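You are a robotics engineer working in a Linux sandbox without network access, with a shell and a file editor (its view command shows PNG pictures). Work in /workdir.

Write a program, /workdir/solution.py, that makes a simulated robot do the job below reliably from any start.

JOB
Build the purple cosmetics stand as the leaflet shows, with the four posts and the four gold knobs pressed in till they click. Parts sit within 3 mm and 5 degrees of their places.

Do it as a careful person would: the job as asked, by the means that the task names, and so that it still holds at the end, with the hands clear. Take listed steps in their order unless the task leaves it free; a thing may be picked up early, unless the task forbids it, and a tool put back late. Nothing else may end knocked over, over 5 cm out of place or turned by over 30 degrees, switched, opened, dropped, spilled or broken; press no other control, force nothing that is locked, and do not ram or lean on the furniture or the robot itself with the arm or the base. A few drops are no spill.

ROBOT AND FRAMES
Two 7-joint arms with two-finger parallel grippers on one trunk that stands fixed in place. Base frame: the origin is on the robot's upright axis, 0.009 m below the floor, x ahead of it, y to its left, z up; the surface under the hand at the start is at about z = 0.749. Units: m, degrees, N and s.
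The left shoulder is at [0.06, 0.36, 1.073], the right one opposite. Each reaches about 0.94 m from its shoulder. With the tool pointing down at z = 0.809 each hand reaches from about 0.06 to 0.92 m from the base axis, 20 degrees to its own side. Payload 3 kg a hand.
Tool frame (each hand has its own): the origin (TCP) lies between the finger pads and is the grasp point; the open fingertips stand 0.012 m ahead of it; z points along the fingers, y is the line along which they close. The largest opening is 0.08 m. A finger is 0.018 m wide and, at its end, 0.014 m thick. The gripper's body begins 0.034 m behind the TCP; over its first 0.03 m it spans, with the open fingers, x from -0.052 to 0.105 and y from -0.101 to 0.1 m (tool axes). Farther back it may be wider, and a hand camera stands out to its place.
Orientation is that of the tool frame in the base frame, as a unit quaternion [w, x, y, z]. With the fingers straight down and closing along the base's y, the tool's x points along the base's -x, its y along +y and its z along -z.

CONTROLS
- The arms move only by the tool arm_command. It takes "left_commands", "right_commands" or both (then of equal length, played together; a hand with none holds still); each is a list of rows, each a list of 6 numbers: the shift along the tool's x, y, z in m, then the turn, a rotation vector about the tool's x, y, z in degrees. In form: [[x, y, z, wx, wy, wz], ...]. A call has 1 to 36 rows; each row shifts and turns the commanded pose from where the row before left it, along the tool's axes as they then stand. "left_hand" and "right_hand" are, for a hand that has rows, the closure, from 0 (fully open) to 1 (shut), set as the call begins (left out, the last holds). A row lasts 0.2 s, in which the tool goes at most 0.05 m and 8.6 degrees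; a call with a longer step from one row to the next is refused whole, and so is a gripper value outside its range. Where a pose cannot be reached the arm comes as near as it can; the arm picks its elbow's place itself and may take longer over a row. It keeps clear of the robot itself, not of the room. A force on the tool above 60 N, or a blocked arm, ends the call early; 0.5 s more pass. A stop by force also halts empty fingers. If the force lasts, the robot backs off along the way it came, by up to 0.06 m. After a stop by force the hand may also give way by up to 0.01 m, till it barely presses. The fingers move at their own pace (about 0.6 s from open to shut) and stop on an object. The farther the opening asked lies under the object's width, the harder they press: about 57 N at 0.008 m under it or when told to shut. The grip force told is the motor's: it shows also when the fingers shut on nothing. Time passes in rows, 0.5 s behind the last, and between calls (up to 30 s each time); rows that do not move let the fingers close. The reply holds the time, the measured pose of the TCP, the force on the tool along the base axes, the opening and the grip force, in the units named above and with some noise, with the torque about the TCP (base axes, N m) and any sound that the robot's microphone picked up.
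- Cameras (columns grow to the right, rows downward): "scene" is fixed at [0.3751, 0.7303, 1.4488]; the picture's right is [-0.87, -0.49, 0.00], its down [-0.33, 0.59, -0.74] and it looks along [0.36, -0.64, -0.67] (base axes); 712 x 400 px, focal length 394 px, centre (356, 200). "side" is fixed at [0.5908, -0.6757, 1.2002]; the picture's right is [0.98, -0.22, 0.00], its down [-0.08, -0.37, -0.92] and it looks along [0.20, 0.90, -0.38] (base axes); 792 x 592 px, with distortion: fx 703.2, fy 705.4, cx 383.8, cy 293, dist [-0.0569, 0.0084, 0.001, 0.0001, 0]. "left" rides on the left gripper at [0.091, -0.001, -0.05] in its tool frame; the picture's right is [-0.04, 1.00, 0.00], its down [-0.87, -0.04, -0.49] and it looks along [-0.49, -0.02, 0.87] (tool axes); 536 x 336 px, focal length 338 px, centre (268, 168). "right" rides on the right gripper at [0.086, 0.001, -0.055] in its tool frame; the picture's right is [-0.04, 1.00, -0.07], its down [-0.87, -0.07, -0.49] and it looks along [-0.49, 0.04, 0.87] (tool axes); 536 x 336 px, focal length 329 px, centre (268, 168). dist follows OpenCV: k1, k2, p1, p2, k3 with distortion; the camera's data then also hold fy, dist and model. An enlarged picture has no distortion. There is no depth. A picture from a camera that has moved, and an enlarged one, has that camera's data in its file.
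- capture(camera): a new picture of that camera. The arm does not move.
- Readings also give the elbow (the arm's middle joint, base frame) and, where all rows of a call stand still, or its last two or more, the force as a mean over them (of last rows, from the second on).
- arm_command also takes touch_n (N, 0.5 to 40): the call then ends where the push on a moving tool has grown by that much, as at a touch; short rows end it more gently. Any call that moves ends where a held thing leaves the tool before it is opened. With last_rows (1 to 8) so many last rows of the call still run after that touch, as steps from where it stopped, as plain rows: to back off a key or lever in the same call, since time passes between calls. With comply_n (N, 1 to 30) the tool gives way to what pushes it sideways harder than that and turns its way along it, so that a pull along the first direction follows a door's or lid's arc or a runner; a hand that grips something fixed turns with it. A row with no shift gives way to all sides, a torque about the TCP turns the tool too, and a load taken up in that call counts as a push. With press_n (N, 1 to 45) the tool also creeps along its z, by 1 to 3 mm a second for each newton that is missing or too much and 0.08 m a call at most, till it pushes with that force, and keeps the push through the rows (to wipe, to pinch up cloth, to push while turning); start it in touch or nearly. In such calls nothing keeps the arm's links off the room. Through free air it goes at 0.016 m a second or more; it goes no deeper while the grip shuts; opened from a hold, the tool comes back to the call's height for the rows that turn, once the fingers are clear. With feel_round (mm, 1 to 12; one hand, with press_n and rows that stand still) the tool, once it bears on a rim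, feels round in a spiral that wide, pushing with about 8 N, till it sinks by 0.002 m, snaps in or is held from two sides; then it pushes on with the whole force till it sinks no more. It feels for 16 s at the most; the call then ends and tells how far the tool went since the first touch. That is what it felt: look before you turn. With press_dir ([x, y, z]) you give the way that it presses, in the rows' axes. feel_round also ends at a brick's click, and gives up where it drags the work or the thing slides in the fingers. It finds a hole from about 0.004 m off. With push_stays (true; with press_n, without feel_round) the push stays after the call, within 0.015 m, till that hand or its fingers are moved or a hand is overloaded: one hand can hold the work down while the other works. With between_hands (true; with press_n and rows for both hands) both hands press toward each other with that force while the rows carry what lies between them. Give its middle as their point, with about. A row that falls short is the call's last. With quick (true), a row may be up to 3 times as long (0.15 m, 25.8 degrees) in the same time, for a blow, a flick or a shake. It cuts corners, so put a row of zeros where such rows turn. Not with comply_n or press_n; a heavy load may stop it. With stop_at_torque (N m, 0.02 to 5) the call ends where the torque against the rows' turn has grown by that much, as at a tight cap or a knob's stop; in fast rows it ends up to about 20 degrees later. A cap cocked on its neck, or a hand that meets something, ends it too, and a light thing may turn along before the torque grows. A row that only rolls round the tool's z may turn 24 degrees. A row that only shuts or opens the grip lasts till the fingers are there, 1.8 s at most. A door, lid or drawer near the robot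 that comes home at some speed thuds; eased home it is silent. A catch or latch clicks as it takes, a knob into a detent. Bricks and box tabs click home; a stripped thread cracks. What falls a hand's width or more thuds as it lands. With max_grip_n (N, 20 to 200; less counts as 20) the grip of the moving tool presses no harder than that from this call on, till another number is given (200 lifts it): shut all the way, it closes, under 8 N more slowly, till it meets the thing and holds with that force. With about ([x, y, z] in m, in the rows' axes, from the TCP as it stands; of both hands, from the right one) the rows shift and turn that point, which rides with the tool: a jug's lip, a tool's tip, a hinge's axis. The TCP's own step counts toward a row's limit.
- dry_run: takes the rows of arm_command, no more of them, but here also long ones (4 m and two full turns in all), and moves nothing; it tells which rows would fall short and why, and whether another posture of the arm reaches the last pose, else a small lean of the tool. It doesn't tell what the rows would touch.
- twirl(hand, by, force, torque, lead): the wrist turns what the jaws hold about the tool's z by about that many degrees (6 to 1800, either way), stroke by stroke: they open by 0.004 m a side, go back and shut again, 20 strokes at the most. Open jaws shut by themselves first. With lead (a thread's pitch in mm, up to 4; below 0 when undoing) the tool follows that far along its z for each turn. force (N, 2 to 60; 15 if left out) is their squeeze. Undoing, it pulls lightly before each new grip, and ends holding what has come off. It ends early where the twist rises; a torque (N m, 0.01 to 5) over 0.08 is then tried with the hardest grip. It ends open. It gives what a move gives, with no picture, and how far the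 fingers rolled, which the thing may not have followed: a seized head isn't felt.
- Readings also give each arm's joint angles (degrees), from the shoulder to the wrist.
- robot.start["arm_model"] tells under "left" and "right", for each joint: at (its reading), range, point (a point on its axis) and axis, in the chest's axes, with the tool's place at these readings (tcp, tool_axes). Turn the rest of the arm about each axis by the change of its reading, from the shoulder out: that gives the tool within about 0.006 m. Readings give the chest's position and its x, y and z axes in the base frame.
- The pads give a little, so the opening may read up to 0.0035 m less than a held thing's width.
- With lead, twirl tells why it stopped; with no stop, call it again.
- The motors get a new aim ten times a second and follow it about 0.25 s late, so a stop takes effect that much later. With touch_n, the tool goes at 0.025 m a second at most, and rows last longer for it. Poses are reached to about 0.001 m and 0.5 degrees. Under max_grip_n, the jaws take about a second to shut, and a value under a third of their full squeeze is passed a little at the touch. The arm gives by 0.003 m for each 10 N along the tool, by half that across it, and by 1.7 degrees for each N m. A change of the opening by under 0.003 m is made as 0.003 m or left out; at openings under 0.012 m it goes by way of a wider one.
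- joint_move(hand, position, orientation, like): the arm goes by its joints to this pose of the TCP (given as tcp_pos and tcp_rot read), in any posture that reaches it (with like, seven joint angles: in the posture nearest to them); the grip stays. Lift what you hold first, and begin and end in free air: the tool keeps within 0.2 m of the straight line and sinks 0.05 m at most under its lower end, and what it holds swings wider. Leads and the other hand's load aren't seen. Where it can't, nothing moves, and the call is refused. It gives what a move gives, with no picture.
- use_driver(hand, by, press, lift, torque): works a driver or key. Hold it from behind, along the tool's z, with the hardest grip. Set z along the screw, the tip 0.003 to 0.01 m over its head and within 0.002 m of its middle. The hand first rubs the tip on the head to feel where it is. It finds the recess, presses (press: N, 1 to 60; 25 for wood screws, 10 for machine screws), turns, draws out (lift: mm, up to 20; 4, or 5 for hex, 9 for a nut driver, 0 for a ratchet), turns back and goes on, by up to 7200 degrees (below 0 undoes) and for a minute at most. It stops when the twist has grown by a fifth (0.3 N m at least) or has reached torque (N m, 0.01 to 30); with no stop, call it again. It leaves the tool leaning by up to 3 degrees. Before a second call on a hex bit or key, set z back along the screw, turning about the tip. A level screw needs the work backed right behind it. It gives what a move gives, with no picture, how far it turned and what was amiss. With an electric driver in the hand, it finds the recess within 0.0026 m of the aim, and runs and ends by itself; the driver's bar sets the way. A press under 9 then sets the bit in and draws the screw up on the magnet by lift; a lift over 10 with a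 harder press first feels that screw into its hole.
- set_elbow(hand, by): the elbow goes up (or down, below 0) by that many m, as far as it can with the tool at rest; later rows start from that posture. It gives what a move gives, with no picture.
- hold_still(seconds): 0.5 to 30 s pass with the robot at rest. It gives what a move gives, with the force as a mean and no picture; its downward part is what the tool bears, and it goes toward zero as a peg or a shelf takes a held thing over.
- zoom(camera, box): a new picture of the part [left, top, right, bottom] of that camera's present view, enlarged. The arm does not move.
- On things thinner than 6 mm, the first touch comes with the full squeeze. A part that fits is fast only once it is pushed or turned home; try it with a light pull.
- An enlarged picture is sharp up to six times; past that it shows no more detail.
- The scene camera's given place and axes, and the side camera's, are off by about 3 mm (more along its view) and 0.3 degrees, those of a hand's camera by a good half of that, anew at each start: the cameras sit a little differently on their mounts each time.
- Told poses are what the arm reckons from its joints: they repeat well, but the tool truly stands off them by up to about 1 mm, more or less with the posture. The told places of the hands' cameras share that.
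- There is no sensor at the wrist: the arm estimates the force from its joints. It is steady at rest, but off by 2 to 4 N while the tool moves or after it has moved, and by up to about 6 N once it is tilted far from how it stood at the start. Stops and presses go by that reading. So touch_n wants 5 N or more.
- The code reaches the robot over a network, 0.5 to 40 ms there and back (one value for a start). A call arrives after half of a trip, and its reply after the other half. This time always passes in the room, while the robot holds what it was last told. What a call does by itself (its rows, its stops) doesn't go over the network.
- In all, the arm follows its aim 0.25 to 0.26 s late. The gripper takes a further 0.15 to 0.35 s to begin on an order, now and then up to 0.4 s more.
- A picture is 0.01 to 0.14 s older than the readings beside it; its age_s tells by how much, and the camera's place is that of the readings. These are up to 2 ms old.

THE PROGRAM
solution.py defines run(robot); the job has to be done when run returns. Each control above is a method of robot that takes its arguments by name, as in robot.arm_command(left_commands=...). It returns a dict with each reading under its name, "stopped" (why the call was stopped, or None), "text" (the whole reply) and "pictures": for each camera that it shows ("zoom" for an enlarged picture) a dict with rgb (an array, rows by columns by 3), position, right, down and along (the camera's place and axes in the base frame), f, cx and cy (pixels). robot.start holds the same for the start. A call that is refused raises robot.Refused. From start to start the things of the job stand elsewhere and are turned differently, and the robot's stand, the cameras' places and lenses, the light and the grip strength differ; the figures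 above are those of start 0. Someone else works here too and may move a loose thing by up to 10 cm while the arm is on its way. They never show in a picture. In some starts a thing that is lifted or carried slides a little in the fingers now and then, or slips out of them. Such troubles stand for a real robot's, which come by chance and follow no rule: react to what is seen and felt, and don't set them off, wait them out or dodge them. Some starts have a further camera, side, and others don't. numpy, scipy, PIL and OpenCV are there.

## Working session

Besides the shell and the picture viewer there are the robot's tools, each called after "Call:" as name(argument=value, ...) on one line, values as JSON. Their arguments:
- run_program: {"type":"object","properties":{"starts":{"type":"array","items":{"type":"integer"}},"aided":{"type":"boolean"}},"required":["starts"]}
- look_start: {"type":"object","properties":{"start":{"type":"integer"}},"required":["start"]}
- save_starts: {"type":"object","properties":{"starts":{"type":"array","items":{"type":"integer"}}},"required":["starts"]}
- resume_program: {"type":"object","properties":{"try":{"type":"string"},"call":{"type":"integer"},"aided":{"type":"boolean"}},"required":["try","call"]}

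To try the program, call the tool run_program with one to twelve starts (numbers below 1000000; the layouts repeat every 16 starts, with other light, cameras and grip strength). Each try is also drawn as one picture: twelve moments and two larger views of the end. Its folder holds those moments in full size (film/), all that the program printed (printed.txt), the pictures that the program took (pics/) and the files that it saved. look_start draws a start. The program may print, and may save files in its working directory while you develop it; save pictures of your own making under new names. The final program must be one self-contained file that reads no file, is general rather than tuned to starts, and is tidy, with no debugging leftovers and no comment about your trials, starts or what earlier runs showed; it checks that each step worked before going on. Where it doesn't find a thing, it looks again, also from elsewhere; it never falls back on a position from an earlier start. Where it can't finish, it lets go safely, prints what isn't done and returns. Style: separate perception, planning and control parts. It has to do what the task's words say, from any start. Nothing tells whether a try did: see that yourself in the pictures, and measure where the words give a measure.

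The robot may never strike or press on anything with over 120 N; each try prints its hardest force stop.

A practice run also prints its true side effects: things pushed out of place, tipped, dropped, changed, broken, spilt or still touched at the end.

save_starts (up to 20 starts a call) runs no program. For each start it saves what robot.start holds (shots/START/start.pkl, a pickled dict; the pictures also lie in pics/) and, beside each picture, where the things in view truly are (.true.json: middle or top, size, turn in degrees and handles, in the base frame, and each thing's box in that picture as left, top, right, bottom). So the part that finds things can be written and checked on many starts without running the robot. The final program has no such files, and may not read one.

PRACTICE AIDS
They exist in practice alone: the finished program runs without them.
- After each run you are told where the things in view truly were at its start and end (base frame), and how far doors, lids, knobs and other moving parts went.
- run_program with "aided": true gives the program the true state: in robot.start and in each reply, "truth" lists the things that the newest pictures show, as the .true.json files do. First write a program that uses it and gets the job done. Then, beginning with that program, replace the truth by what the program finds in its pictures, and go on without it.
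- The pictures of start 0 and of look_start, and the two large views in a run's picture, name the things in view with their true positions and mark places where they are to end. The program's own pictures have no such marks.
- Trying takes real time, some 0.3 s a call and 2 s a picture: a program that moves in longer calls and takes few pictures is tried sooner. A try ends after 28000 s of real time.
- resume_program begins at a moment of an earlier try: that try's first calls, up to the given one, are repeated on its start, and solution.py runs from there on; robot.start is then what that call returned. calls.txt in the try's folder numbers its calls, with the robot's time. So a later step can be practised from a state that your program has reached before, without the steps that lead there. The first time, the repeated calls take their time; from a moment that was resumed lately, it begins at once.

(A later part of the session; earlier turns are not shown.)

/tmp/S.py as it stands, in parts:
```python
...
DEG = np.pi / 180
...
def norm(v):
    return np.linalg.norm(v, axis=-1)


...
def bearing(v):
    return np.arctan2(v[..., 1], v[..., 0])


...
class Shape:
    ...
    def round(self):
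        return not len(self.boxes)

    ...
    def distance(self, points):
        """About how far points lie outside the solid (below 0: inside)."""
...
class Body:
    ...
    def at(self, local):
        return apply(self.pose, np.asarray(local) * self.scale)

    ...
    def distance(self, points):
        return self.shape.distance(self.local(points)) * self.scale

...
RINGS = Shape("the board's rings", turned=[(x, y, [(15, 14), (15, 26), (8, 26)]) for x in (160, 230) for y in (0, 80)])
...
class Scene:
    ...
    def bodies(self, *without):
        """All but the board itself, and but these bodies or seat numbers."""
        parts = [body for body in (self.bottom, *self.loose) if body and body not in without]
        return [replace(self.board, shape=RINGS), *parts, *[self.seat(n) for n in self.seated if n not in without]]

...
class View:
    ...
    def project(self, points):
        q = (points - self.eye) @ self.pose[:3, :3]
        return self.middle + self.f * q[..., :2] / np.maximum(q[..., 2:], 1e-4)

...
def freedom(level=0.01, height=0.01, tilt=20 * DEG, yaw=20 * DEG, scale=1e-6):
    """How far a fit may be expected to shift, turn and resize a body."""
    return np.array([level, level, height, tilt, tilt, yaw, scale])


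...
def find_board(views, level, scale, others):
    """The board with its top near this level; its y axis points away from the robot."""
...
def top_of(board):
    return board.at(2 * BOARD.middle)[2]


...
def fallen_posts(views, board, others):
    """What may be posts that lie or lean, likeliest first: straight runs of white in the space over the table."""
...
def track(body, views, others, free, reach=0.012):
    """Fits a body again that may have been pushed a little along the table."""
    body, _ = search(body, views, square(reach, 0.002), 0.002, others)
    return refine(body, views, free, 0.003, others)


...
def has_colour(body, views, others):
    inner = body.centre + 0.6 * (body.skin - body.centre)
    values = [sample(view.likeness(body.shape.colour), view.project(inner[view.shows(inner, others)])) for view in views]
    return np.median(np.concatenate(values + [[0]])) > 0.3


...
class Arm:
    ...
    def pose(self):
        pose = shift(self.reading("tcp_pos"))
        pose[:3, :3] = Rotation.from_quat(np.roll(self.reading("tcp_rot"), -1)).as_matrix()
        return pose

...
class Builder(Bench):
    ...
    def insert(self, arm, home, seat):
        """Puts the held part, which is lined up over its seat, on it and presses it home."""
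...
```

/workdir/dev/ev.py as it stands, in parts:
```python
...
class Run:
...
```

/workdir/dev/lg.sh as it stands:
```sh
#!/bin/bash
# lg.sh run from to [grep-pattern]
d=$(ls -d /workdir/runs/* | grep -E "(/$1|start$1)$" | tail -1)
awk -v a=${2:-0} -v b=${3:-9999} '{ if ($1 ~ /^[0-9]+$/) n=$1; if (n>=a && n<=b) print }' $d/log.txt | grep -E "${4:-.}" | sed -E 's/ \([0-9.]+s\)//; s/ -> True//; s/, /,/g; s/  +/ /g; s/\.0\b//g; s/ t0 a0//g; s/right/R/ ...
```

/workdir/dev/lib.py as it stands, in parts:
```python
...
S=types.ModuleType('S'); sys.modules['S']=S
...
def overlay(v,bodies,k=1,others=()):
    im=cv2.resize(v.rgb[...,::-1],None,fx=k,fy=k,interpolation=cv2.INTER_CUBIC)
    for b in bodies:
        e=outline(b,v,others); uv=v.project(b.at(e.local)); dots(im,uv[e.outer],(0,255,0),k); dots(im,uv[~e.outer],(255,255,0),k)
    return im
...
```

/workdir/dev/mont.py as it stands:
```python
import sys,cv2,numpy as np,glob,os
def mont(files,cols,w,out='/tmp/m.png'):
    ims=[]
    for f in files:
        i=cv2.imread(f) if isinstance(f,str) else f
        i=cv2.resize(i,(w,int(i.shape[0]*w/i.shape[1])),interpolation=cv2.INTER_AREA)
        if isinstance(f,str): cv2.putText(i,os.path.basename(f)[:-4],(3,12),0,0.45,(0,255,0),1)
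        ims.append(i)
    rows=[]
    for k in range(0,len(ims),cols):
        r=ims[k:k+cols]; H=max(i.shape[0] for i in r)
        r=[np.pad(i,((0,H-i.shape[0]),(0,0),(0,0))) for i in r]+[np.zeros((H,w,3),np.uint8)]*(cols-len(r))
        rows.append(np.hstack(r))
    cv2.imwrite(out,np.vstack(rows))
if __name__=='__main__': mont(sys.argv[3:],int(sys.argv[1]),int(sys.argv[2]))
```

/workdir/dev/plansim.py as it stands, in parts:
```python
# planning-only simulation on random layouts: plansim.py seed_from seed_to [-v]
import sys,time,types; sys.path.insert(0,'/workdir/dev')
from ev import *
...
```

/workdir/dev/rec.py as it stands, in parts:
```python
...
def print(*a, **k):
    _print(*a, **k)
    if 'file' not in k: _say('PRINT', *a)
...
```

```bash
cd /workdir && cat dev/ev.py dev/sf.py dev/mk.sh dev/rec.py; W=200 dev/lg.sh 029_start11 70 125
```

```text
# unpack recorded events
from lib import *
import lib
class FakeLink:
    def __init__(s,start): s.readings=dict(start)
class Run:
    def __init__(s,run):
        c=[d for d in sorted(glob.glob('/workdir/runs/*')) if os.path.basename(d)==run or os.path.basename(d).endswith('start'+run)]
        s.dir=c[-1]; d=pickle.load(open(s.dir+'/events.pkl','rb')); s.events=d['events']; s.start=d['start']; s.pics={}; s.maps={}
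    def un(s,x,memo):
        if isinstance(x,tuple) and x and isinstance(x[0],str):
            k=x[0]
            if k=='View':
                if x[2] not in s.pics: s.pics[x[2]]=np.ascontiguousarray(cv2.imread(s.dir+'/v%03d.png'%x[2])[...,::-1])
                v=View(x[1],s.pics[x[2]],x[3],x[4],x[5],s.un(x[6],{}),x[7]); v.no=x[2]; return v
            if k=='Shape':
                if x[1] in('hand','fingers'): return hand_shape(x[2],x[1]=='hand')
                return next(v for v in S.__dict__.values() if isinstance(v,Shape) and v.name==x[1])
            if k=='Body':
                key=(x[1][1],x[2].tobytes())
                if key not in memo: memo[key]=Body(s.un(x[1],memo),x[2],x[3])
                return memo[key]
            if k=='Scene': return Scene(*[s.un(y,memo) for y in x[1:]])
            if k=='Goal': return Goal(*x[1:])
            if k=='Arm':
                a=Arm.__new__(Arm); a.side=x[1]; a.link=FakeLink(s.start)
                chest=shift(s.start['chest position']); chest[:3,:3]=np.transpose(s.start['chest axes'])
                a.kinematics=Kinematics(s.start['arm_model'][a.side],chest,a.pose)
                R=a.link.readings; R[a.side+'_tcp_pos']=origin(x[2]); R[a.side+'_tcp_rot']=np.roll(Rotation.from_matrix(x[2][:3,:3]).as_quat(),1); R[a.side+'_gripper_width']=x[3]
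                a.load=s.un(x[4],memo); a.told_mount=x[5]; a.mount_error=np.eye(4); a.cast=View.cast
                a.lens=View(a.side,np.zeros((336,536,3),np.uint8),np.eye(4),335.,np.array([267.5,167.5])); return a
        if isinstance(x,list): return [s.un(y,memo) for y in x]
        return x
    def __getitem__(s,n):
        name,a,k=s.events[n]; memo={}
        return s.un(a,memo)
    def kw(s,n): return {a:s.un(b,{}) for a,b in s.events[n][2].items()}
    def call(s,n): return getattr(S,s.events[n][0])(*s[n],**s.kw(n))
# show the fit of events: sf.py run n [n...]
from ev import *
r=Run(sys.argv[1]); ims=[]
for n in map(int,sys.argv[2:]):
    f=r.call(n); print(n,r.events[n][0],'q%.2f'%f.quality,f.body.centre,f.body.tilt/DEG,f.camera_errors[:,:3].ravel()*1000); ims+=showfit(f,2)
mont(ims,2 if len(ims)<=4 else 3,640 if len(ims)<=4 else 480)
#!/bin/bash
cd /workdir; (cat src/*.py; if [ -n "$1" ]; then echo "DROPS = $1"; fi; cat dev/rec.py) > solution.py; python dev/lint.py && cd /tmp && python /workdir/solution.py && wc -l /workdir/src/*.py | tail -1; date


# ---------------------------------------------------------------- development recorder
import pickle as _pk, time as _tm, traceback as _tb
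np.set_printoptions(precision=4, suppress=True, linewidth=200)
_LOG = open('log.txt', 'w'); _EV = []; _DEPTH = [0]; _B = []; _N = [0]; _PIC = {}
DROPS = globals().get('DROPS', {})
def _say(*a):
    print('%4d %6.1f' % (_N[0], _B[0].link.readings['t'] if _B else 0), '  ' * _DEPTH[0], *a, file=_LOG, flush=True)
def _desc(x):
    if isinstance(x, Fit): return 'Fit(q%.2f n%s %s)' % (x.quality, [len(e.local) for e in x.edges], _desc(x.body))
    if isinstance(x, Body): return '%s@%s t%.1f a%.1f' % (x.shape.name, (x.centre * 1000).round(1).tolist(), x.tilt / DEG, bearing(x.axis if x.shape.round else x.pose[:3, 0]) / DEG)
    if isinstance(x, Arm): return x.side
    if isinstance(x, Drag): return 'Drag(%s op%.0f %s by %s)' % (x.arm.side, x.opening * 1000, _desc(x.start), (x.move * 1000).round().tolist())
    if isinstance(x, Transfer): return 'Transfer(c%.2f %s %s hold%s pitch%.0f op%.0f grasp %s goal %s seat %s)' % (x.cost, x.arm.side, _desc(x.part), (origin(x.hold.pose) * 1000).round(1).tolist(), lean_of(x.hold.pose) / DEG, x.hold.opening * 1000, _desc(x.grasp), (origin(x.goal.pose) * 1000).round().tolist(), x.goal.seat)
    if isinstance(x, Scene): return 'Scene(%s seated%s home%s\n' % (_desc(x.bottom), sorted(x.seated), sorted(x.home)) + ''.join(' ' * 24 + _desc(b) + '\n' for b in x.loose) + ' ' * 24 + ')'
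    if isinstance(x, np.ndarray) and x.shape == (4, 4): return 'P%s l%.1f y%.1f' % ((origin(x) * 1000).round(1).tolist(), lean_of(x) / DEG, bearing(-x[:3, 0]) / DEG)
    if isinstance(x, list) and x and isinstance(x[0], Body) and x[0].shape is not RINGS and len(x) < 9 and x[0].shape.round: return ' '.join(str((b.centre * 1000).round().astype(int).tolist()) for b in x)
    if isinstance(x, (float, np.floating)): return '%.4f' % x
    if isinstance(x, (int, bool, str, np.bool_)) or x is None: return str(x)
    return ''
def _pack(x):
    if isinstance(x, View):
        if id(x.rgb) not in _PIC: _PIC[id(x.rgb)] = (len(_PIC), x.rgb); cv2.imwrite('v%03d.png' % (len(_PIC) - 1), x.rgb[..., ::-1])
        return ('View', x.source, _PIC[id(x.rgb)][0], x.pose, x.f, x.middle, _pack(x.screens), x.cast)
    if isinstance(x, Shape): return ('Shape', x.name, round(x.boxes[1, 1, 0] * 2000) if x.name in ('hand', 'fingers') else 0)
    if isinstance(x, Body): return ('Body', _pack(x.shape), x.pose, x.scale)
    if isinstance(x, Scene): return ('Scene', _pack(x.board), _pack(x.bottom), _pack(x.loose), set(x.seated), set(x.home))
    if isinstance(x, Goal): return ('Goal', x.pose, x.cost, x.seat)
    if isinstance(x, Arm): return ('Arm', x.side, x.pose, x.opening, _pack(x.load), x.mount)
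    if isinstance(x, (list, tuple)): return [_pack(y) for y in x]
    return x
def _wrap(owner, name, keep=False, enter=False):
    f = owner[name] if isinstance(owner, dict) else getattr(owner, name)
    def g(*a, **k):
        tag = name
        if keep: _EV.append((name, _pack(a), {n: _pack(v) for n, v in k.items()})); tag = '#%d %s' % (len(_EV) - 1, name)
        args = ' '.join(filter(None, [_desc(x) for x in a if not isinstance(x, Scene)]))
        if enter: _say(tag, args)
        _DEPTH[0] += 1; t0 = _tm.process_time()
        try: r = f(*a, **k)
        finally: _DEPTH[0] -= 1
        if not enter: _say(tag, args, '->', _desc(r), '(%.1fs)' % (_tm.process_time() - t0))
        elif _desc(r) not in ('', 'None'): _say('  ->', _desc(r))
        return r
    owner.__setitem__(name, g) if isinstance(owner, dict) else setattr(owner, name, g)
for _n in 'find_stand standing_posts fallen_posts likely_knobs track fit_in_hand fit_closely fit_on_seat plan_transfer plan_relay plan_drag building_sites find_board'.split():
    if _n in globals(): _wrap(globals(), _n, keep=True)
for _n in 'survey inspect fetch deliver set_down line_up insert check_seat press_home prepare_site drag put_aside let_go stand_clear'.split():
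    if hasattr(Builder, _n): _wrap(Builder, _n, enter=True)
_wrap(Builder, 'travel'); _wrap(Arm, 'lower'); _wrap(Arm, 'press', enter=True); _wrap(Arm, 'feel_for_hole')
_refine = refine
def refine(*a, **k):
    import sys
    if sys._getframe(1).f_code.co_name not in ('check_seat', 'get_bearings', 'calibrate'): return _refine(*a, **k)
    _EV.append(('refine', _pack(a), {n: _pack(v) for n, v in k.items()})); r = _refine(*a, **k)
    _say('#%d refine' % (len(_EV) - 1), _desc(r), 'off', ((r.body.centre - a[0].centre) * 1000).round(1), 'scale %.4f' % r.body.scale); return r
_call = Link.call
def _logged(self, name, **k):
    _N[0] += 1
    r = _call(self, name, **k)
    side = k.get('hand') or ('left' if 'left_commands' in k else 'right')
    extra = {a: (b[:70] if isinstance(b, str) else b) for a, b in r.items() if b is not None and (a in ('stopped', 'heard') or 'reach' in a or 'went' in a or 'clear' in a)}
    caller = [f.name for f in _tb.extract_stack()]
    if extra or 'press' in caller or 'max_grip_n' in k or name in ('set_elbow', 'joint_move'):
        R = self.readings
        _say('.', name, side, R[side + '_tcp_pos'], 'F', r.get(side + '_mean force', R[side + '_wrist_force']), 'w', R[side + '_gripper_width'], R[side + '_grasp_force'], R[side + '_joint angles'] if name != 'arm_command' else '', extra or '')
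    return r
Link.call = _logged
_travel = Builder.travel; _COUNT = Counter()
def _dropping(self, arm, goal, *a, **k):
    if arm.load and id(self.transfer) not in _COUNT:
        _COUNT[id(self.transfer)] = self.transfer; name = arm.load.shape.name; _COUNT[name] += 1
        share = DROPS.get((name, _COUNT[name]))
        if share is not None:
            w = arm.kinematics.way(np.array([arm.pose, goal]))
            _travel(self, arm, tool_pose(w[0] + share * (w[1] - w[0]))); _say('TEST DROP')
            arm.command([STILL] * 3, **{arm.side + '_hand': 0.5}); arm.grip()
    return _travel(self, arm, goal, *a, **k)
Builder.travel = _dropping
_print = print
def print(*a, **k):
    _print(*a, **k)
    if 'file' not in k: _say('PRINT', *a)
def _resumed(robot):
    d = _pk.loads(RESUME); now = dict(robot.start); robot.start = {**d['start'], **now}
    b = Builder(robot)
    def un(x):
        if isinstance(x, tuple) and x[0] == 'Body': return Body(next(v for v in globals().values() if isinstance(v, Shape) and v.name == x[1][1]), x[2], x[3])
        return [un(y) for y in x] if isinstance(x, list) else x
    for arm, packed in zip(b.arms, d['arms']):
        R = b.link.readings; b.link.readings = d['start']
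        chest = shift(R['chest position']); chest[:3, :3] = np.transpose(R['chest axes'])
        arm.kinematics = Kinematics(R['arm_model'][arm.side], chest, arm.pose); b.link.readings = R
        arm.mount_error = inverse(arm.told_mount) @ packed[5]; arm.cast = d['casts'][arm.side]
    robot.start = d['start']
    b.scene = Scene(*[un(y) for y in d['scene'][1:]]); b.in_doubt = False; b.site_ready = True
    b.link.clicks = len(b.scene.home - {TOP_SEAT}); b.clicked = set(b.scene.home); b.confirmed = [p for p in b.scene.loose if p.shape is KNOB]
    exec(d['code'], globals(), {'b': b})
    return b
def run(robot):
    try:
        _B.append(_resumed(robot) if 'RESUME' in globals() else Builder(robot)); _B[0].build()
    finally:
        _pk.dump(dict(events=_EV, start={k: v for k, v in robot.start.items() if k != 'pictures'}), open('events.pkl', 'wb'))
        _say('cpu', _tm.process_time())
 70 200.1 travel R P[581.8,-51.6,1240.5] l4.9 y-0.8
 72 204 travel L P[616.8,333.7,1072.1] l11.8 y-35
 75 210.7 . joint_move L [0.3982,-0.0335,1.0771] F [-0.1,0.8,-0.5] w 0.08 0.1 [48.7,-14.4,1.7,141.5,-19.4,30.4,49.4] 
 75 210.7 travel L P[399.4,-33.4,1075.9] l25.5 y-14.5
 78 218.1 . joint_move R [0.6467,-0.484,1.0954] F [0.8,0.8,-1.9] w 0.08 0.1 [-15.6,7.1,-1.5,107.3,20.8,65.5,-85.3] 
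 78 218.1 travel R P[647.7,-484.6,1090.8] l18.5 y59.1
 79 218.1 #14 find_stand -> Scene(bottom shelf@[785.2,-49.4,761.3] t0 a45.1 seated[] home[]
 top shelf@[753.9,212.2,761.3] t0 a46.8
 )
 79 218.1 #15 standing_posts board@[771.7,-53.4,739.1] t0 a-92.7 -> [759,-186,818] [761,-275,818] [855,-263,818] [859,-194,818]
 79 218.1 #16 likely_knobs board@[771.7,-53.4,739.1] t0 a-92.7 -> [643,-296,757] [708,-350,744] [612,-231,757] [892,-267,757] [581,-517,755] [610,-555,758]
 79 218.1 inspect knob@[642.9,-295.7,757.5]
 80 224.4 travel R P[616.7,-337.3,980.8] l4.9 y59.2
 82 230.8 travel R P[620,-252.3,980.8] l4.9 y-60.8
 83 230.8 #17 fit_closely knob@[642.9,-295.7,757.5] board@[771.7,-53.4,739.1] t0 a-92.7 -> Fit(q0.78 n[241,239] knob@[643,-297,757.8] t0.3 a-164.7)
 83 230.8 -> knob@[643.1,-297,757.5]
 83 230.8 prepare_site 
 83 230.8 #18 building_sites -> 
 83 230.8 #19 plan_transfer bottom shelf@[785.2,-49.4,761.3] t0 a45.1 -> Transfer(c3.74 R bottom shelf@[785.2,-49.4,761.3] t0 a45.1 hold[0,0,23] pitch8 op20 grasp P[785.2,-49.4,768.8] l7.5 y135.1 goal
 83 230.8 fetch Transfer(c3.74 R bottom shelf@[785.2,-49.4,761.3] t0 a45.1 hold[0,0,23] pitch8 op20 grasp P[785.2,-49.4,768.8] l7.5 y135.1 goal [705,-49,746] seat None)
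 86 249.7 . joint_move L [0.479,0.5596,1.124] F [-0.1,0.4,0.6] w 0.08 0.1 [-24.3,-16.5,-1,128.7,-0.8,67.8,-24.6] 
 86 249.7 travel L P[479.9,559.9,1123] l0 y-0
 88 259.1 travel R P[771.3,-35.6,917.6] l7.5 y135.1
 88 259.1 travel R P[771.3,-35.6,917.6] l7.5 y135.1
 89 259.1 #20 track bottom shelf@[785.2,-49.4,761.3] t0 a45.1 -> Fit(q0.74 n[394] bottom shelf@[784.5,-50.8,761.3] t0 a45.2)
 90 261.3 travel R P[784.5,-50.8,768.8] l7.5 y135.2
 94 267.5 lower R P[784.5,-50.8,768.8] l7.5 y135.2 -> 0.0003
 95 269.4 . arm_command R [0.7842,-0.0504,0.7692] F [0.3,-1.04,-0.03] w 0.0038 16.5 
 96 270.6 . arm_command R [0.7851,-0.0512,0.7691] F [0.28,-1.25,-0.46] w 0.0038 27 
 97 272.1 deliver R
 98 280.1 travel R P[705.2,-49.4,768.8] l7.5 y5.1
 98 280.1 line_up R
 100 284.6 travel L P[593.4,143.6,1016.7] l25.5 y-54.5
 101 284.6 #21 fit_in_hand bottom shelf@[705.2,-50.3,807.3] t0.1 a-85.1 P[705,-50.4,814.8] l7.5 y5.1 -> Fit(q0.74 n[5,217] bottom shelf@[704.3,-49.5,807] t0.3 a-84.9)
 105 290.6 lower R P[705.9,-50.4,782.2] l7.5 y5.1 -> 0.0002
 107 292.3 travel L P[593.4,144,984] l25.5 y-54.5
 108 292.3 #22 fit_in_hand bottom shelf@[705.3,-49.9,774.6] t0.1 a-84.9 P[705.9,-50.8,782.5] l7.6 y5.1 -> Fit(q0.72 n[5,211] bottom shelf@[705.5,-49.9,774.6] t0.3 a-84.9)
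 108 292.3 -> P[705.5,-50.3,769.2] l7.7 y5
 108 292.3 set_down R P[705.5,-50.3,769.2] l7.7 y5
 112 297.1 lower R P[705.5,-50.3,768.2] l7.7 y5 -> 0.0010
 115 303.2 survey 
 117 308.6 travel R P[576.1,-171.4,1240.5] l4.9 y-0.8
 119 312.7 travel L P[596.7,138.6,1222.3] l3.9 y-15
 121 317.7 travel L P[720.9,573.8,1075.9] l25.5 y-74.5
 123 323.3 travel R P[720,-511.6,1090.8] l18.5 y79.1
 124 323.3 #23 find_stand -> Scene(bottom shelf@[706,-46.6,761.3] t0 a-85 seated[] home[]
 top shelf@[753.9,213.2,761.3] t0 a46.9
 )
 124 323.3 #24 standing_posts board@[771.7,-53.4,739.1] t0 a-92.7 -> [761,-275,818] [759,-185,818] [854,-262,818] [859,-194,818]
 124 323.3 #25 likely_knobs board@[771.7,-53.4,739.1] t0 a-92.7 -> [643,-295,757] [893,-265,757] [708,-350,744] [611,-231,757]
 124 323.3 prepare_site 
 124 323.3 #26 plan_transfer post@[761.1,-274.6,817.6] -> Transfer(c0.00 R post@[761.1,-274.6,817.6] hold[0,0,121.2] pitch0 op27 grasp P[761.1,-274.6,867.1] l0 y52.5 goal [644,39,761] seat 2)
 124 323.3 fetch Transfer(c0.00 R post@[761.1,-274.6,817.6] hold[0,0,121.2] pitch0 op27 grasp P[761.1,-274.6,867.1] l0 y52.5 goal [644,39,761] seat 2)
```

```bash
cd /workdir/dev && cat lib.py | head -60; cat > /tmp/t1.py <<'E'
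import sys; sys.path.insert(0,'/workdir/dev')
from ev import *
r=Run('029_start11')
for n,(name,a,k) in enumerate(r.events):
    if name=='fallen_posts':
        views,board,others=r[n]
        oa=S.apart_from; rec=[]
        def spy(fits,others):
            for f in fits:
                if norm(f.body.centre-np.array([.828,-.215,.754]))<0.05:
                    rec.append((round(f.quality,2),(f.body.centre*1000).round().tolist(),round(f.body.tilt/DEG),round(bearing(f.body.axis)/DEG),round(min(b.distance(f.body.centre) for b in others)*1000,1),S.has_colour(f.body,views,others)))
            return oa(fits,others)
        S.apart_from=spy
        res=S.fallen_posts(views,board,others); S.apart_from=oa
        print(n,len(views),len(res),sorted(rec,reverse=True)[:3])
        if n>125: break
print((replace(board,shape=RINGS).at(RINGS.rims[::3,[0,1,3]])*1000).round())
E
python /tmp/t1.py
```

```text
import glob,sys,types,pickle,os
import numpy as np, cv2
np.set_printoptions(precision=4,suppress=True,linewidth=200)
S=types.ModuleType('S'); sys.modules['S']=S
_src=''.join(open(f).read() for f in sorted(glob.glob('/workdir/src/[a-y]_*.py')))
open('/tmp/S.py','w').write(_src)
exec(compile(_src,'/tmp/S.py','exec'),S.__dict__)
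globals().update({k:v for k,v in S.__dict__.items() if not k.startswith('__')})
from mont import mont
def mkview(p,src='x'):
    T=np.eye(4); T[:3,:3]=Rotation.from_matrix(np.array([p['right'],p['down'],p['along']]).T).as_matrix(); T[:3,3]=p['position']
    return View(src,p['rgb'],T,p['f'],np.array([p['cx'],p['cy']])-.5)
def tcp(st,h):
    q=st[h+'_tcp_rot']; T=shift(st[h+'_tcp_pos']); T[:3,:3]=Rotation.from_quat([*q[1:],q[0]]).as_matrix(); return T
def dots(im,uv,col,k=1,r=12):
    for u in uv:
        if abs(u).max()<1e4: cv2.circle(im,(int(((u[0]+.5)*k-.5)*16),int(((u[1]+.5)*k-.5)*16)),r,col,-1,cv2.LINE_AA,4)
def overlay(v,bodies,k=1,others=()):
    im=cv2.resize(v.rgb[...,::-1],None,fx=k,fy=k,interpolation=cv2.INTER_CUBIC)
    for b in bodies:
        e=outline(b,v,others); uv=v.project(b.at(e.local)); dots(im,uv[e.outer],(0,255,0),k); dots(im,uv[~e.outer],(255,255,0),k)
    return im
def showfit(fit,k=1):
    out=[]
    for e,a in zip(fit.edges,fit.agreement):
        im=cv2.resize(e.view.rgb[...,::-1],None,fx=k,fy=k,interpolation=cv2.INTER_CUBIC); uv=e.view.project(fit.body.at(e.local))
        dots(im,uv[a>.4],(0,255,0),k); dots(im,uv[a<=.4],(0,0,255),k); out.append(im)
    return out
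def loaddata(run):
    d=pickle.load(open(f'/workdir/runs/{run}/data.pkl','rb')); T={}
    for s in d['shots']:
        s['view']=View(s['source'],cv2.imdecode(s['rgb'],1),s['pose'],s['f'],s['middle'],[fingers(s['tool'],s['opening']),hand(s['otool'],s['oopening'])])
        if s['tag']!='cal':
          for t in s['truth']:
            if not any(u['name']==t['name'] and norm(np.array(u['centre'])-t['centre'])<.01 for u in T.values()): T[len(T)]=t
    d['truth']=list(T.values()); return d
def tbody(t):
    sh={'bottom shelf':BOTTOM,'top shelf':TOP,'stand post':POST,'post knob':KNOB,'stand board':BOARD}[t['name']]
    sc={'stand post':t['size'][2]/.148,'post knob':t['size'][2]/.024,'stand board':t['size'][0]/.55}.get(t['name'],t['size'][0]/.212)
    return Body(sh,shift([*t['centre'][:2],t['foot_top_z'][0]])@turn(Z,t['yaw']*DEG),sc)
43 4 2 [(np.float64(0.55), [800.0, -205.0, 754.0], 90, -41, np.float64(21.5), np.True_), (np.float64(0.52), [803.0, -207.0, 753.0], 93, -40, np.float64(24.3), np.True_), (np.float64(0.5), [802.0, -206.0, 754.0], 86, 141, np.float64(22.7), np.True_)]
53 4 2 [(np.float64(0.53), [801.0, -206.0, 753.0], 90, -41, np.float64(21.9), np.True_), (np.float64(0.49), [802.0, -207.0, 754.0], 86, 141, np.float64(23.1), np.True_)]
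83 4 0 [(np.float64(0.53), [831.0, -216.0, 755.0], 94, -50, np.float64(-2.6), np.True_), (np.float64(0.43), [830.0, -214.0, 754.0], 86, 131, np.float64(-2.2), np.True_)]
91 6 2 [(np.float64(0.49), [829.0, -213.0, 755.0], 89, -51, np.float64(-1.4), np.True_), (np.float64(0.4), [828.0, -214.0, 760.0], 92, 129, np.float64(2.8), np.True_)]
99 8 1 [(np.float64(0.51), [829.0, -213.0, 754.0], 89, -51, np.float64(-1.3), np.True_), (np.float64(0.39), [828.0, -214.0, 760.0], 92, 129, np.float64(2.2), np.True_)]
103 10 0 [(np.float64(0.52), [828.0, -213.0, 754.0], 89, -51, np.float64(-0.9), np.True_), (np.float64(0.41), [829.0, -214.0, 755.0], 87, 131, np.float64(-2.0), np.True_)]
107 4 0 [(np.float64(0.5), [830.0, -216.0, 756.0], 94, -49, np.float64(-1.5), np.True_), (np.float64(0.42), [830.0, -215.0, 756.0], 86, 132, np.float64(-1.8), np.True_)]
111 6 0 [(np.float64(0.48), [829.0, -214.0, 755.0], 90, -50, np.float64(-1.1), np.True_), (np.float64(0.43), [830.0, -215.0, 755.0], 86, 131, np.float64(-2.0), np.True_)]
115 8 0 [(np.float64(0.56), [829.0, -214.0, 754.0], 90, -51, np.float64(-1.2), np.True_), (np.float64(0.45), [830.0, -214.0, 755.0], 86, 131, np.float64(-2.0), np.True_)]
119 10 0 [(np.float64(0.45), [830.0, -216.0, 757.0], 92, -50, np.float64(-0.9), np.True_), (np.float64(0.44), [830.0, -214.0, 754.0], 86, 131, np.float64(-2.0), np.True_)]
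123 4 0 [(np.float64(0.55), [828.0, -212.0, 754.0], 90, -51, np.float64(-1.0), np.True_), (np.float64(0.36), [827.0, -213.0, 757.0], 91, 127, np.float64(0.8), np.True_)]
127 6 0 [(np.float64(0.48), [829.0, -213.0, 755.0], 90, -51, np.float64(-1.7), np.True_), (np.float64(0.44), [830.0, -214.0, 755.0], 86, 131, np.float64(-2.5), np.True_)]
[[ 764. -208.  746.]
 [ 842. -212.  746.]
 [ 761. -276.  746.]
 [ 839. -280.  746.]]
```

```bash
cd /workdir/dev && cat > /tmp/t2.py <<'E'
import sys; sys.path.insert(0,'/workdir/dev')
from ev import *
r=Run('029_start11')
ims=[]
for n in (24,93):
    a=r[n]
    views,board=(a[0],a[1]) if n==24 else (a[1],a[2])
    rings=replace(board,shape=RINGS)
    for v in views[:4]:
        im=overlay(v,[rings],3)
        c=v.project(np.array([.80,-.24,.76]))*3
        if n==24:
            x0=int(np.clip(c[0]-320,0,im.shape[1]-640)); y0=int(np.clip(c[1]-200,0,im.shape[0]-400)); im=im[y0:y0+400,x0:x0+640]
        ims.append(im)
mont(ims,3,520)
E
python /tmp/t2.py
```

```text
(no output)
```

View /tmp/m.png

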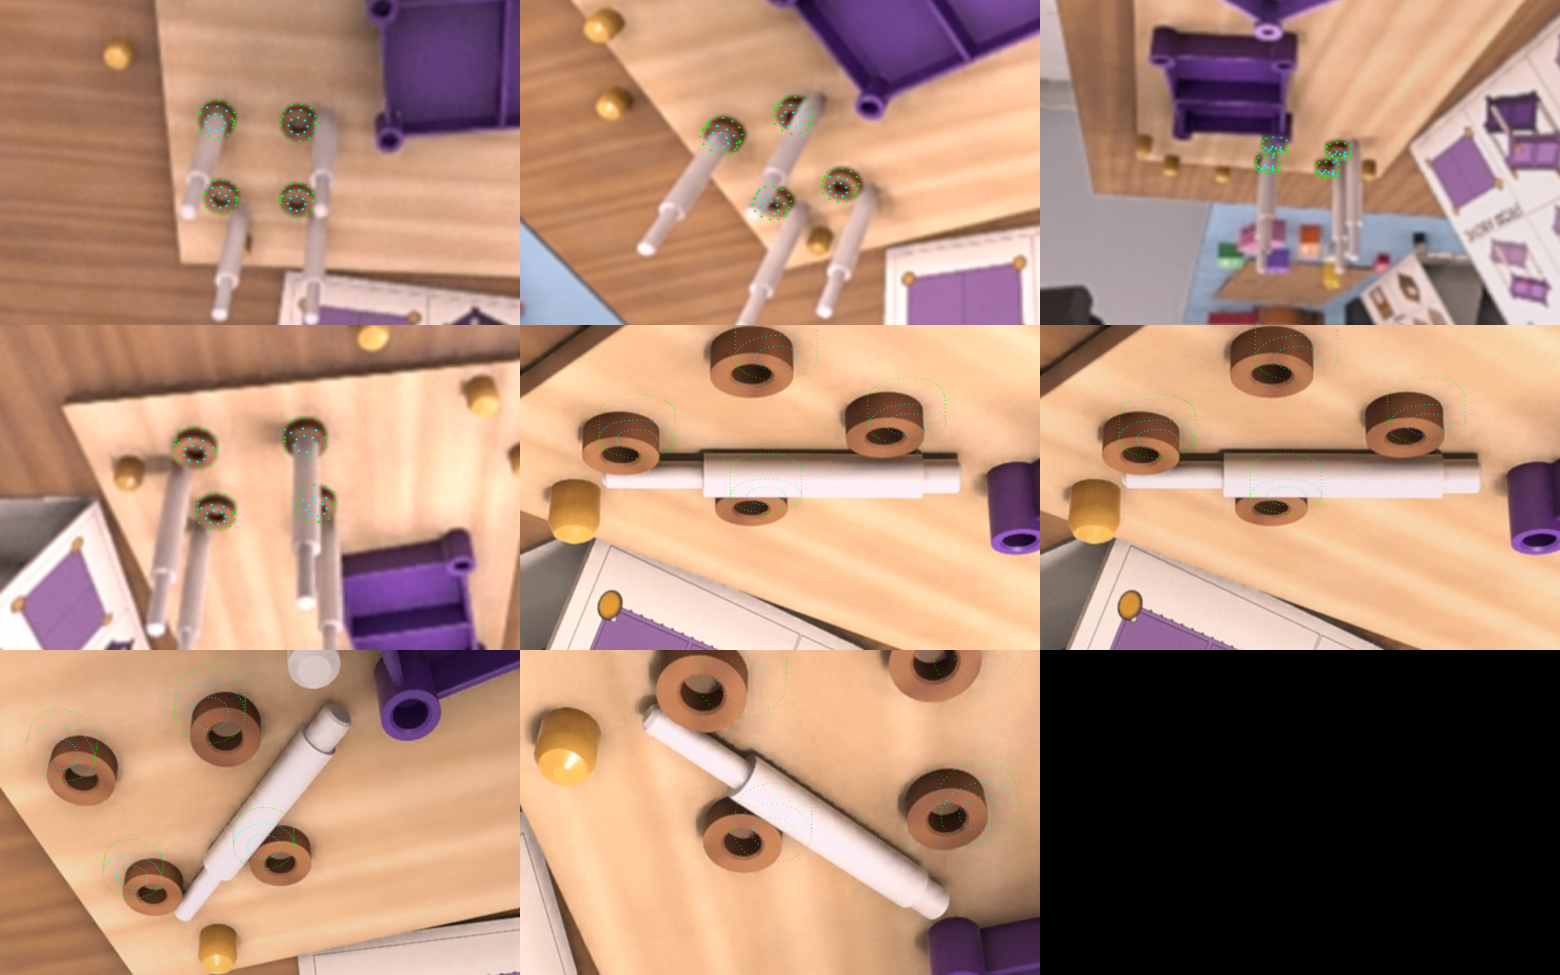

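```bash
cd /workdir && ls runs/029_start11 | grep -v '^v[0-9]' ; cat runs/029_start11/printed.txt | head -20; W=220 dev/lg.sh 029_start11 200 700 'rag\|PRINT\|DROP\|find_stand\|stopped\|heard' | head -70
```

```text
calls.txt
events.pkl
film
film.png
log.txt
pics
printed.txt
solution.py
Setback: the knob slipped out of the right hand.
Setback: the post slipped out of the right hand.
Setback: the post slipped out of the right hand.
Setback: the post slipped out of the right hand.
Setback: a post is not to be found.
Setback: a post is not to be found.
Setback: a post is not to be found.
Setback: a post is not to be found.
Setback: a post is not to be found.
Setback: a post is not to be found.
Setback: a post is not to be found.
Setback: a post is not to be found.
Setback: a post is not to be found.
Setback: a post is not to be found.
Not done; still to be put on and pressed home: 1 x post, 1 x top shelf, 4 x knob.
```

```bash
cd /workdir && cat dev/lg.sh; grep -n 'rag\|PRINT\|DROP\|find_stand\|stopped\|heard' runs/029_start11/log.txt | cut -c1-230 | head -60
```

```text
#!/bin/bash
# lg.sh run from to [grep-pattern]
d=$(ls -d /workdir/runs/* | grep -E "(/$1|start$1)$" | tail -1)
awk -v a=${2:-0} -v b=${3:-9999} '{ if ($1 ~ /^[0-9]+$/) n=$1; if (n>=a && n<=b) print }' $d/log.txt | grep -E "${4:-.}" | sed -E 's/ \([0-9.]+s\)//; s/ -> True//; s/, /,/g; s/  +/ /g; s/\.0\b//g; s/ t0 a0//g; s/right/R/g; s/left/L/g; s/\{.[RL] hand out of reach[^}]*\}/OOR/' | cut -c1-${W:-200}
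25:  38  102.0    #3 find_stand  -> Scene(bottom shelf@[786.2, -49.3, 761.3] t0.0 a45.2 seated[] home[]
62:  65  187.3    TEST DROP
64:  67  190.7  PRINT Setback: the knob slipped out of the right hand.
72:  79  218.1    #14 find_stand  -> Scene(bottom shelf@[785.2, -49.4, 761.3] t0.0 a45.1 seated[] home[]
111: 124  323.3    #23 find_stand  -> Scene(bottom shelf@[706.0, -46.6, 761.3] t0.0 a-85.0 seated[] home[]
127: 136  349.0    TEST DROP
129: 138  352.8  PRINT Setback: the post slipped out of the right hand.
134: 147  370.8    #28 find_stand  -> Scene(bottom shelf@[706.4, -47.3, 761.3] t0.0 a-84.9 seated[] home[]
160: 170  415.0        . arm_command right [0.6622, -0.1401, 0.8791] F [-2.66, -1.23, 9.94] w 0.0104 26.9  {'heard': 'snap'}
175: 187  439.6    TEST DROP
177: 189  443.2  PRINT Setback: the post slipped out of the right hand.
183: 199  466.2    #41 find_stand  -> Scene(bottom shelf@[707.8, -44.6, 761.3] t0.0 a-85.1 seated[3] home[3]
206: 215  506.6    . arm_command right [0.8549, -0.2652, 0.9258] F [0.1, 0.5, -0.8] w 0.0 18.6  {'stopped': 'stopped in row 6 (right hand): the held thing left the tool; the comma'}
207: 215  506.6  PRINT Setback: the post slipped out of the right hand.
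212: 224  524.5    #51 find_stand  -> Scene(bottom shelf@[707.6, -45.5, 761.3] t0.0 a-85.0 seated[3] home[3]
246: 252  581.2        . arm_command right [0.6445, 0.0399, 0.8827] F [-0.62, -2.29, 16.32] w 0.0104 27.2  {'heard': 'snap'}
275: 284  634.5        . arm_command right [0.7541, 0.0496, 0.8946] F [0.0, 1.0, -0.4] w 0.0106 26.8  {'stopped': 'stopped in row 8 (right hand): the force on the tool changed by as muc'}
282: 292  643.4        . arm_command right [0.7552, 0.0494, 0.8819] F [-1.46, -1.42, 17.64] w 0.0106 27.2  {'heard': 'snap'}
291: 298  650.4  #80 plan_drag post@[800.5, -207.0, 754.9] t90.1 a-40.5 -> Drag(right op12 P[719.2, -170.8, 763.2] l30.0 y-90.0 by [43.0, 0.0, 0.0]) (1.7s)
292: 298  650.4  drag Drag(right op12 P[719.2, -170.8, 763.2] l30.0 y-90.0 by [43.0, 0.0, 0.0])
300: 320  706.0    #81 find_stand  -> Scene(bottom shelf@[715.4, -45.4, 761.3] t0.0 a-83.5 seated[1, 2, 3] home[1, 2, 3]
327: 340  769.6    #89 find_stand  -> Scene(bottom shelf@[715.9, -45.2, 761.3] t0.0 a-83.5 seated[1, 2, 3] home[1, 2, 3]
346: 357  801.3    #97 find_stand  -> Scene(bottom shelf@[715.6, -45.1, 761.3] t0.0 a-83.5 seated[1, 2, 3] home[1, 2, 3]
355: 362  821.5    #101 find_stand  -> Scene(bottom shelf@[715.5, -45.4, 761.3] t0.0 a-83.5 seated[1, 2, 3] home[1, 2, 3]
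361: 362  821.5  PRINT Setback: a post is not to be found.
367: 370  848.0    #105 find_stand  -> Scene(bottom shelf@[715.5, -46.2, 761.3] t0.0 a-83.5 seated[1, 2, 3] home[1, 2, 3]
376: 375  864.0    #109 find_stand  -> Scene(bottom shelf@[715.8, -46.0, 761.3] t0.0 a-83.5 seated[1, 2, 3] home[1, 2, 3]
384: 379  878.7    #113 find_stand  -> Scene(bottom shelf@[715.4, -45.8, 761.3] t0.0 a-83.6 seated[1, 2, 3] home[1, 2, 3]
392: 383  896.7    #117 find_stand  -> Scene(bottom shelf@[715.5, -45.6, 761.3] t0.0 a-83.6 seated[1, 2, 3] home[1, 2, 3]
398: 383  896.7  PRINT Setback: a post is not to be found.
405: 392  926.5    #121 find_stand  -> Scene(bottom shelf@[715.6, -45.4, 761.3] t0.0 a-83.6 seated[1, 2, 3] home[1, 2, 3]
413: 396  941.9    #125 find_stand  -> Scene(bottom shelf@[715.9, -45.2, 761.3] t0.0 a-83.5 seated[1, 2, 3] home[1, 2, 3]
422: 401  964.3    #129 find_stand  -> Scene(bottom shelf@[715.1, -45.4, 761.3] t0.0 a-83.6 seated[1, 2, 3] home[1, 2, 3]
431: 406  985.5    #133 find_stand  -> Scene(bottom shelf@[715.2, -45.6, 761.3] t0.0 a-83.6 seated[1, 2, 3] home[1, 2, 3]
437: 406  985.5  PRINT Setback: a post is not to be found.
443: 414 1013.6    #137 find_stand  -> Scene(bottom shelf@[715.8, -45.7, 761.3] t0.0 a-83.6 seated[1, 2, 3] home[1, 2, 3]
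451: 418 1026.3    #141 find_stand  -> Scene(bottom shelf@[715.7, -45.9, 761.3] t0.0 a-83.5 seated[1, 2, 3] home[1, 2, 3]
459: 422 1041.0    #145 find_stand  -> Scene(bottom shelf@[715.7, -45.6, 761.3] t0.0 a-83.5 seated[1, 2, 3] home[1, 2, 3]
475: 435 1074.8    #151 find_stand  -> Scene(bottom shelf@[715.7, -45.4, 761.3] t0.0 a-83.5 seated[1, 2, 3] home[1, 2, 3]
481: 435 1074.8  PRINT Setback: a post is not to be found.
486: 442 1100.5    #155 find_stand  -> Scene(bottom shelf@[715.7, -44.7, 761.3] t0.0 a-83.7 seated[1, 2, 3] home[1, 2, 3]
495: 447 1114.5    #159 find_stand  -> Scene(bottom shelf@[715.5, -44.9, 761.3] t0.0 a-83.7 seated[1, 2, 3] home[1, 2, 3]
503: 451 1130.6    #163 find_stand  -> Scene(bottom shelf@[715.4, -44.6, 761.3] t0.0 a-83.6 seated[1, 2, 3] home[1, 2, 3]
512: 456 1150.7    #167 find_stand  -> Scene(bottom shelf@[715.1, -45.2, 761.3] t0.0 a-83.7 seated[1, 2, 3] home[1, 2, 3]
518: 456 1150.7  PRINT Setback: a post is not to be found.
525: 465 1177.5    #171 find_stand  -> Scene(bottom shelf@[715.3, -45.3, 761.3] t0.0 a-83.6 seated[1, 2, 3] home[1, 2, 3]
533: 469 1189.3    #175 find_stand  -> Scene(bottom shelf@[715.5, -45.2, 761.3] t0.0 a-83.6 seated[1, 2, 3] home[1, 2, 3]
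542: 474 1209.6    #179 find_stand  -> Scene(bottom shelf@[716.2, -45.1, 761.3] t0.0 a-83.4 seated[1, 2, 3] home[1, 2, 3]
551: 479 1232.2    #183 find_stand  -> Scene(bottom shelf@[715.7, -45.6, 761.3] t0.0 a-83.6 seated[1, 2, 3] home[1, 2, 3]
557: 479 1232.2  PRINT Setback: a post is not to be found.
563: 487 1256.5    #187 find_stand  -> Scene(bottom shelf@[715.5, -45.4, 761.3] t0.0 a-83.4 seated[1, 2, 3] home[1, 2, 3]
576: 496 1284.9    #192 find_stand  -> Scene(bottom shelf@[715.9, -45.4, 761.3] t0.0 a-83.5 seated[1, 2, 3] home[1, 2, 3]
585: 501 1306.4    #196 find_stand  -> Scene(bottom shelf@[715.2, -45.4, 761.3] t0.0 a-83.5 seated[1, 2, 3] home[1, 2, 3]
593: 505 1321.4    #200 find_stand  -> Scene(bottom shelf@[715.3, -45.2, 761.3] t0.0 a-83.5 seated[1, 2, 3] home[1, 2, 3]
599: 505 1321.4  PRINT Setback: a post is not to be found.
606: 514 1352.5    #204 find_stand  -> Scene(bottom shelf@[716.5, -44.8, 761.3] t0.0 a-83.5 seated[1, 2, 3] home[1, 2, 3]
618: 522 1374.1    #209 find_stand  -> Scene(bottom shelf@[715.8, -45.1, 761.3] t0.0 a-83.4 seated[1, 2, 3] home[1, 2, 3]
626: 526 1387.6    #213 find_stand  -> Scene(bottom shelf@[715.4, -45.2, 761.3] t0.0 a-83.5 seated[1, 2, 3] home[1, 2, 3]
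634: 530 1403.5    #217 find_stand  -> Scene(bottom shelf@[715.6, -45.1, 761.3] t0.0 a-83.5 seated[1, 2, 3] home[1, 2, 3]
640: 530 1403.5  PRINT Setback: a post is not to be found.
```

```bash
cd /workdir/dev && ls ../runs | tr '\n' ' '; cat > /tmp/t3.py <<'E'
import sys,time; sys.path.insert(0,'/workdir/dev')
from ev import *
for run in sys.argv[1:]:
  r=Run(run); k=0
  for n,(name,a,kw) in enumerate(r.events):
    if name=='find_stand':
        views,last,held=r[n]; b=last.board; t=time.time()
        oth=[x for x in last.bodies()[1:] if not x.shape.round]
        f=S.track(b,views,oth,freedom(height=1e-6,tilt=1e-6),0.02); t1=time.time()-t
        g=S.find_board(views,top_of(b),b.scale,oth); t2=time.time()-t-t1
        d=lambda x:(((x.centre-b.centre)*1000).round(1).tolist(),round((bearing(x.pose[:3,0])-bearing(b.pose[:3,0]))/DEG,2).item(),round(x.scale/b.scale,4)) if x else None
        print(run,n,len(views),'track q%.2f'%f.quality,d(f.body),'%.1fs'%t1,'find',d(g),'%.1fs'%t2); k+=1
        if k>8: break
E
python /tmp/t3.py 029_start11 029_start12 029_start6
```

```text
003_start0 004_start14 005_start12 006_start12 007_start12 008_start12 009_start12 010_start12 011_start1 012_start1 012_start7 013_start1 013_start7 014_start101 014_start102 014_start104 014_start105 014_start106 014_start107 014_start108 014_start109 014_start96 014_start98 014_start99 015_start12 016_start12 017_start12 018_start12 019_start12 020_start12 021_start0 021_start1 021_start12 021_start3 022_start1 022_start12 023_start0 023_start1 023_start3 023_start4 024_start1 025_start1 026_start2 026_start4 026_start5 026_start6 026_start7 026_start8 027_start10 027_start11 027_start13 027_start14 027_start15 027_start7 027_start9 028_start2 028_start5 028_start7 028_start8 029_start10 029_start11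 029_start12 029_start3 029_start6 029_start11 3 4 track q0.72 ([0.4, 1.2, -0.0], -0.07, np.float64(1.0)) 0.2s find ([0.1, 0.9, -0.4], -0.03, np.float64(1.0002)) 0.8s
029_start11 14 4 track q0.68 ([0.5, 0.3, -0.0], -0.09, np.float64(1.0)) 0.2s find ([0.8, -0.3, -0.2], 0.02, np.float64(1.0007)) 0.7s
029_start11 23 4 track q0.75 ([0.4, 0.8, -0.0], -0.06, np.float64(1.0)) 0.2s find ([0.3, 0.8, -0.5], -0.01, np.float64(1.0009)) 0.8s
029_start11 28 4 track q0.73 ([0.4, 1.0, -0.0], -0.08, np.float64(1.0)) 0.2s find ([0.5, 0.6, -0.5], -0.01, np.float64(1.0008)) 0.7s
029_start11 41 4 track q0.74 ([0.4, 0.9, -0.0], -0.07, np.float64(1.0)) 0.2s find ([0.5, 1.0, -0.5], -0.03, np.float64(1.0012)) 0.7s
029_start11 51 4 track q0.75 ([0.4, 0.8, -0.0], -0.07, np.float64(1.0)) 0.2s find ([0.3, 0.4, -0.5], -0.02, np.float64(1.0006)) 0.8s
029_start11 81 4 track q0.74 ([8.1, 1.9, -0.0], 1.52, np.float64(1.0)) 0.2s find ([8.2, 1.7, -0.4], 1.6, np.float64(1.0006)) 0.7s
029_start11 89 6 track q0.72 ([8.2, 1.8, -0.0], 1.53, np.float64(1.0)) 0.3s find ([8.0, 1.8, -0.5], 1.65, np.float64(1.0015)) 1.0s
029_start11 97 8 track q0.75 ([8.0, 1.5, -0.0], 1.54, np.float64(1.0)) 0.4s find ([8.0, 1.8, -0.4], 1.66, np.float64(1.002)) 1.3s
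029_start12 3 4 track q0.72 ([1.2, 0.7, -0.0], -0.0, np.float64(1.0)) 0.2s find ([1.6, -1.7, -0.1], 0.07, np.float64(0.9985)) 0.8s
029_start12 14 4 track q0.70 ([1.3, 0.3, -0.0], -0.01, np.float64(1.0)) 0.2s find ([1.0, -1.9, -0.3], 0.1, np.float64(0.9985)) 0.8s
029_start12 27 4 track q0.73 ([1.4, -0.1, -0.0], -0.03, np.float64(1.0)) 0.2s find ([1.7, -1.9, -0.1], 0.03, np.float64(0.999)) 0.8s
029_start12 56 4 track q0.59 ([1.2, -1.8, -0.0], -0.0, np.float64(1.0)) 0.2s find ([1.9, -1.4, -0.4], 0.03, np.float64(0.9997)) 0.8s
029_start12 68 4 track q0.73 ([1.6, -0.9, -0.0], 0.04, np.float64(1.0)) 0.2s find ([1.3, -1.8, -0.1], 0.1, np.float64(0.9986)) 0.8s
029_start12 83 4 track q0.73 ([1.3, -1.6, -0.0], 0.02, np.float64(1.0)) 0.2s find ([-0.1, -1.6, -0.5], 0.01, np.float64(0.9976)) 0.8s
029_start12 90 6 track q0.75 ([1.5, -0.4, -0.0], 0.02, np.float64(1.0)) 0.3s find ([-0.2, -1.2, -0.5], -0.0, np.float64(0.9977)) 1.0s
029_start12 94 8 track q0.70 ([1.3, -0.7, -0.0], 0.03, np.float64(1.0)) 0.4s find ([-0.3, -1.1, -0.8], -0.0, np.float64(0.9984)) 1.3s
029_start12 97 10 track q0.70 ([1.3, -0.6, -0.0], 0.02, np.float64(1.0)) 0.5s find ([-0.3, -1.1, -0.8], 0.01, np.float64(0.9983)) 1.5s
029_start6 3 4 track q0.77 ([0.7, -0.1, -0.0], -0.02, np.float64(1.0)) 0.2s find ([0.6, 0.1, -0.1], -0.01, np.float64(1.0)) 0.8s
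029_start6 16 4 track q0.76 ([0.4, 0.2, -0.0], 0.0, np.float64(1.0)) 0.2s find ([0.4, 0.2, -0.1], 0.02, np.float64(0.9999)) 0.8s
029_start6 22 4 track q0.78 ([0.6, 0.1, -0.0], 0.0, np.float64(1.0)) 0.2s find ([0.3, -0.3, -0.1], -0.01, np.float64(0.9998)) 0.8s
029_start6 28 6 track q0.76 ([0.3, 0.0, -0.0], -0.0, np.float64(1.0)) 0.3s find ([0.0, -0.5, -0.3], -0.04, np.float64(1.0003)) 1.0s
029_start6 32 8 track q0.78 ([0.4, 0.1, -0.0], -0.01, np.float64(1.0)) 0.4s find ([0.2, -0.1, -0.4], -0.05, np.float64(1.0004)) 1.3s
029_start6 37 10 track q0.77 ([0.4, 0.2, -0.0], -0.0, np.float64(1.0)) 0.5s find ([0.2, 0.0, -0.5], -0.04, np.float64(1.0009)) 1.5s
029_start6 51 4 track q0.80 ([0.8, 0.1, -0.0], -0.01, np.float64(1.0)) 0.2s find ([0.3, -0.0, -0.1], -0.0, np.float64(1.0005)) 0.8s
029_start6 55 6 track q0.77 ([0.6, 0.0, -0.0], -0.02, np.float64(1.0)) 0.3s find ([0.3, -0.0, -0.4], -0.03, np.float64(1.0011)) 1.1s
029_start6 60 8 track q0.78 ([0.5, 0.0, -0.0], -0.02, np.float64(1.0)) 0.4s find ([0.1, -0.2, -0.4], -0.04, np.float64(1.0012)) 1.3s
```

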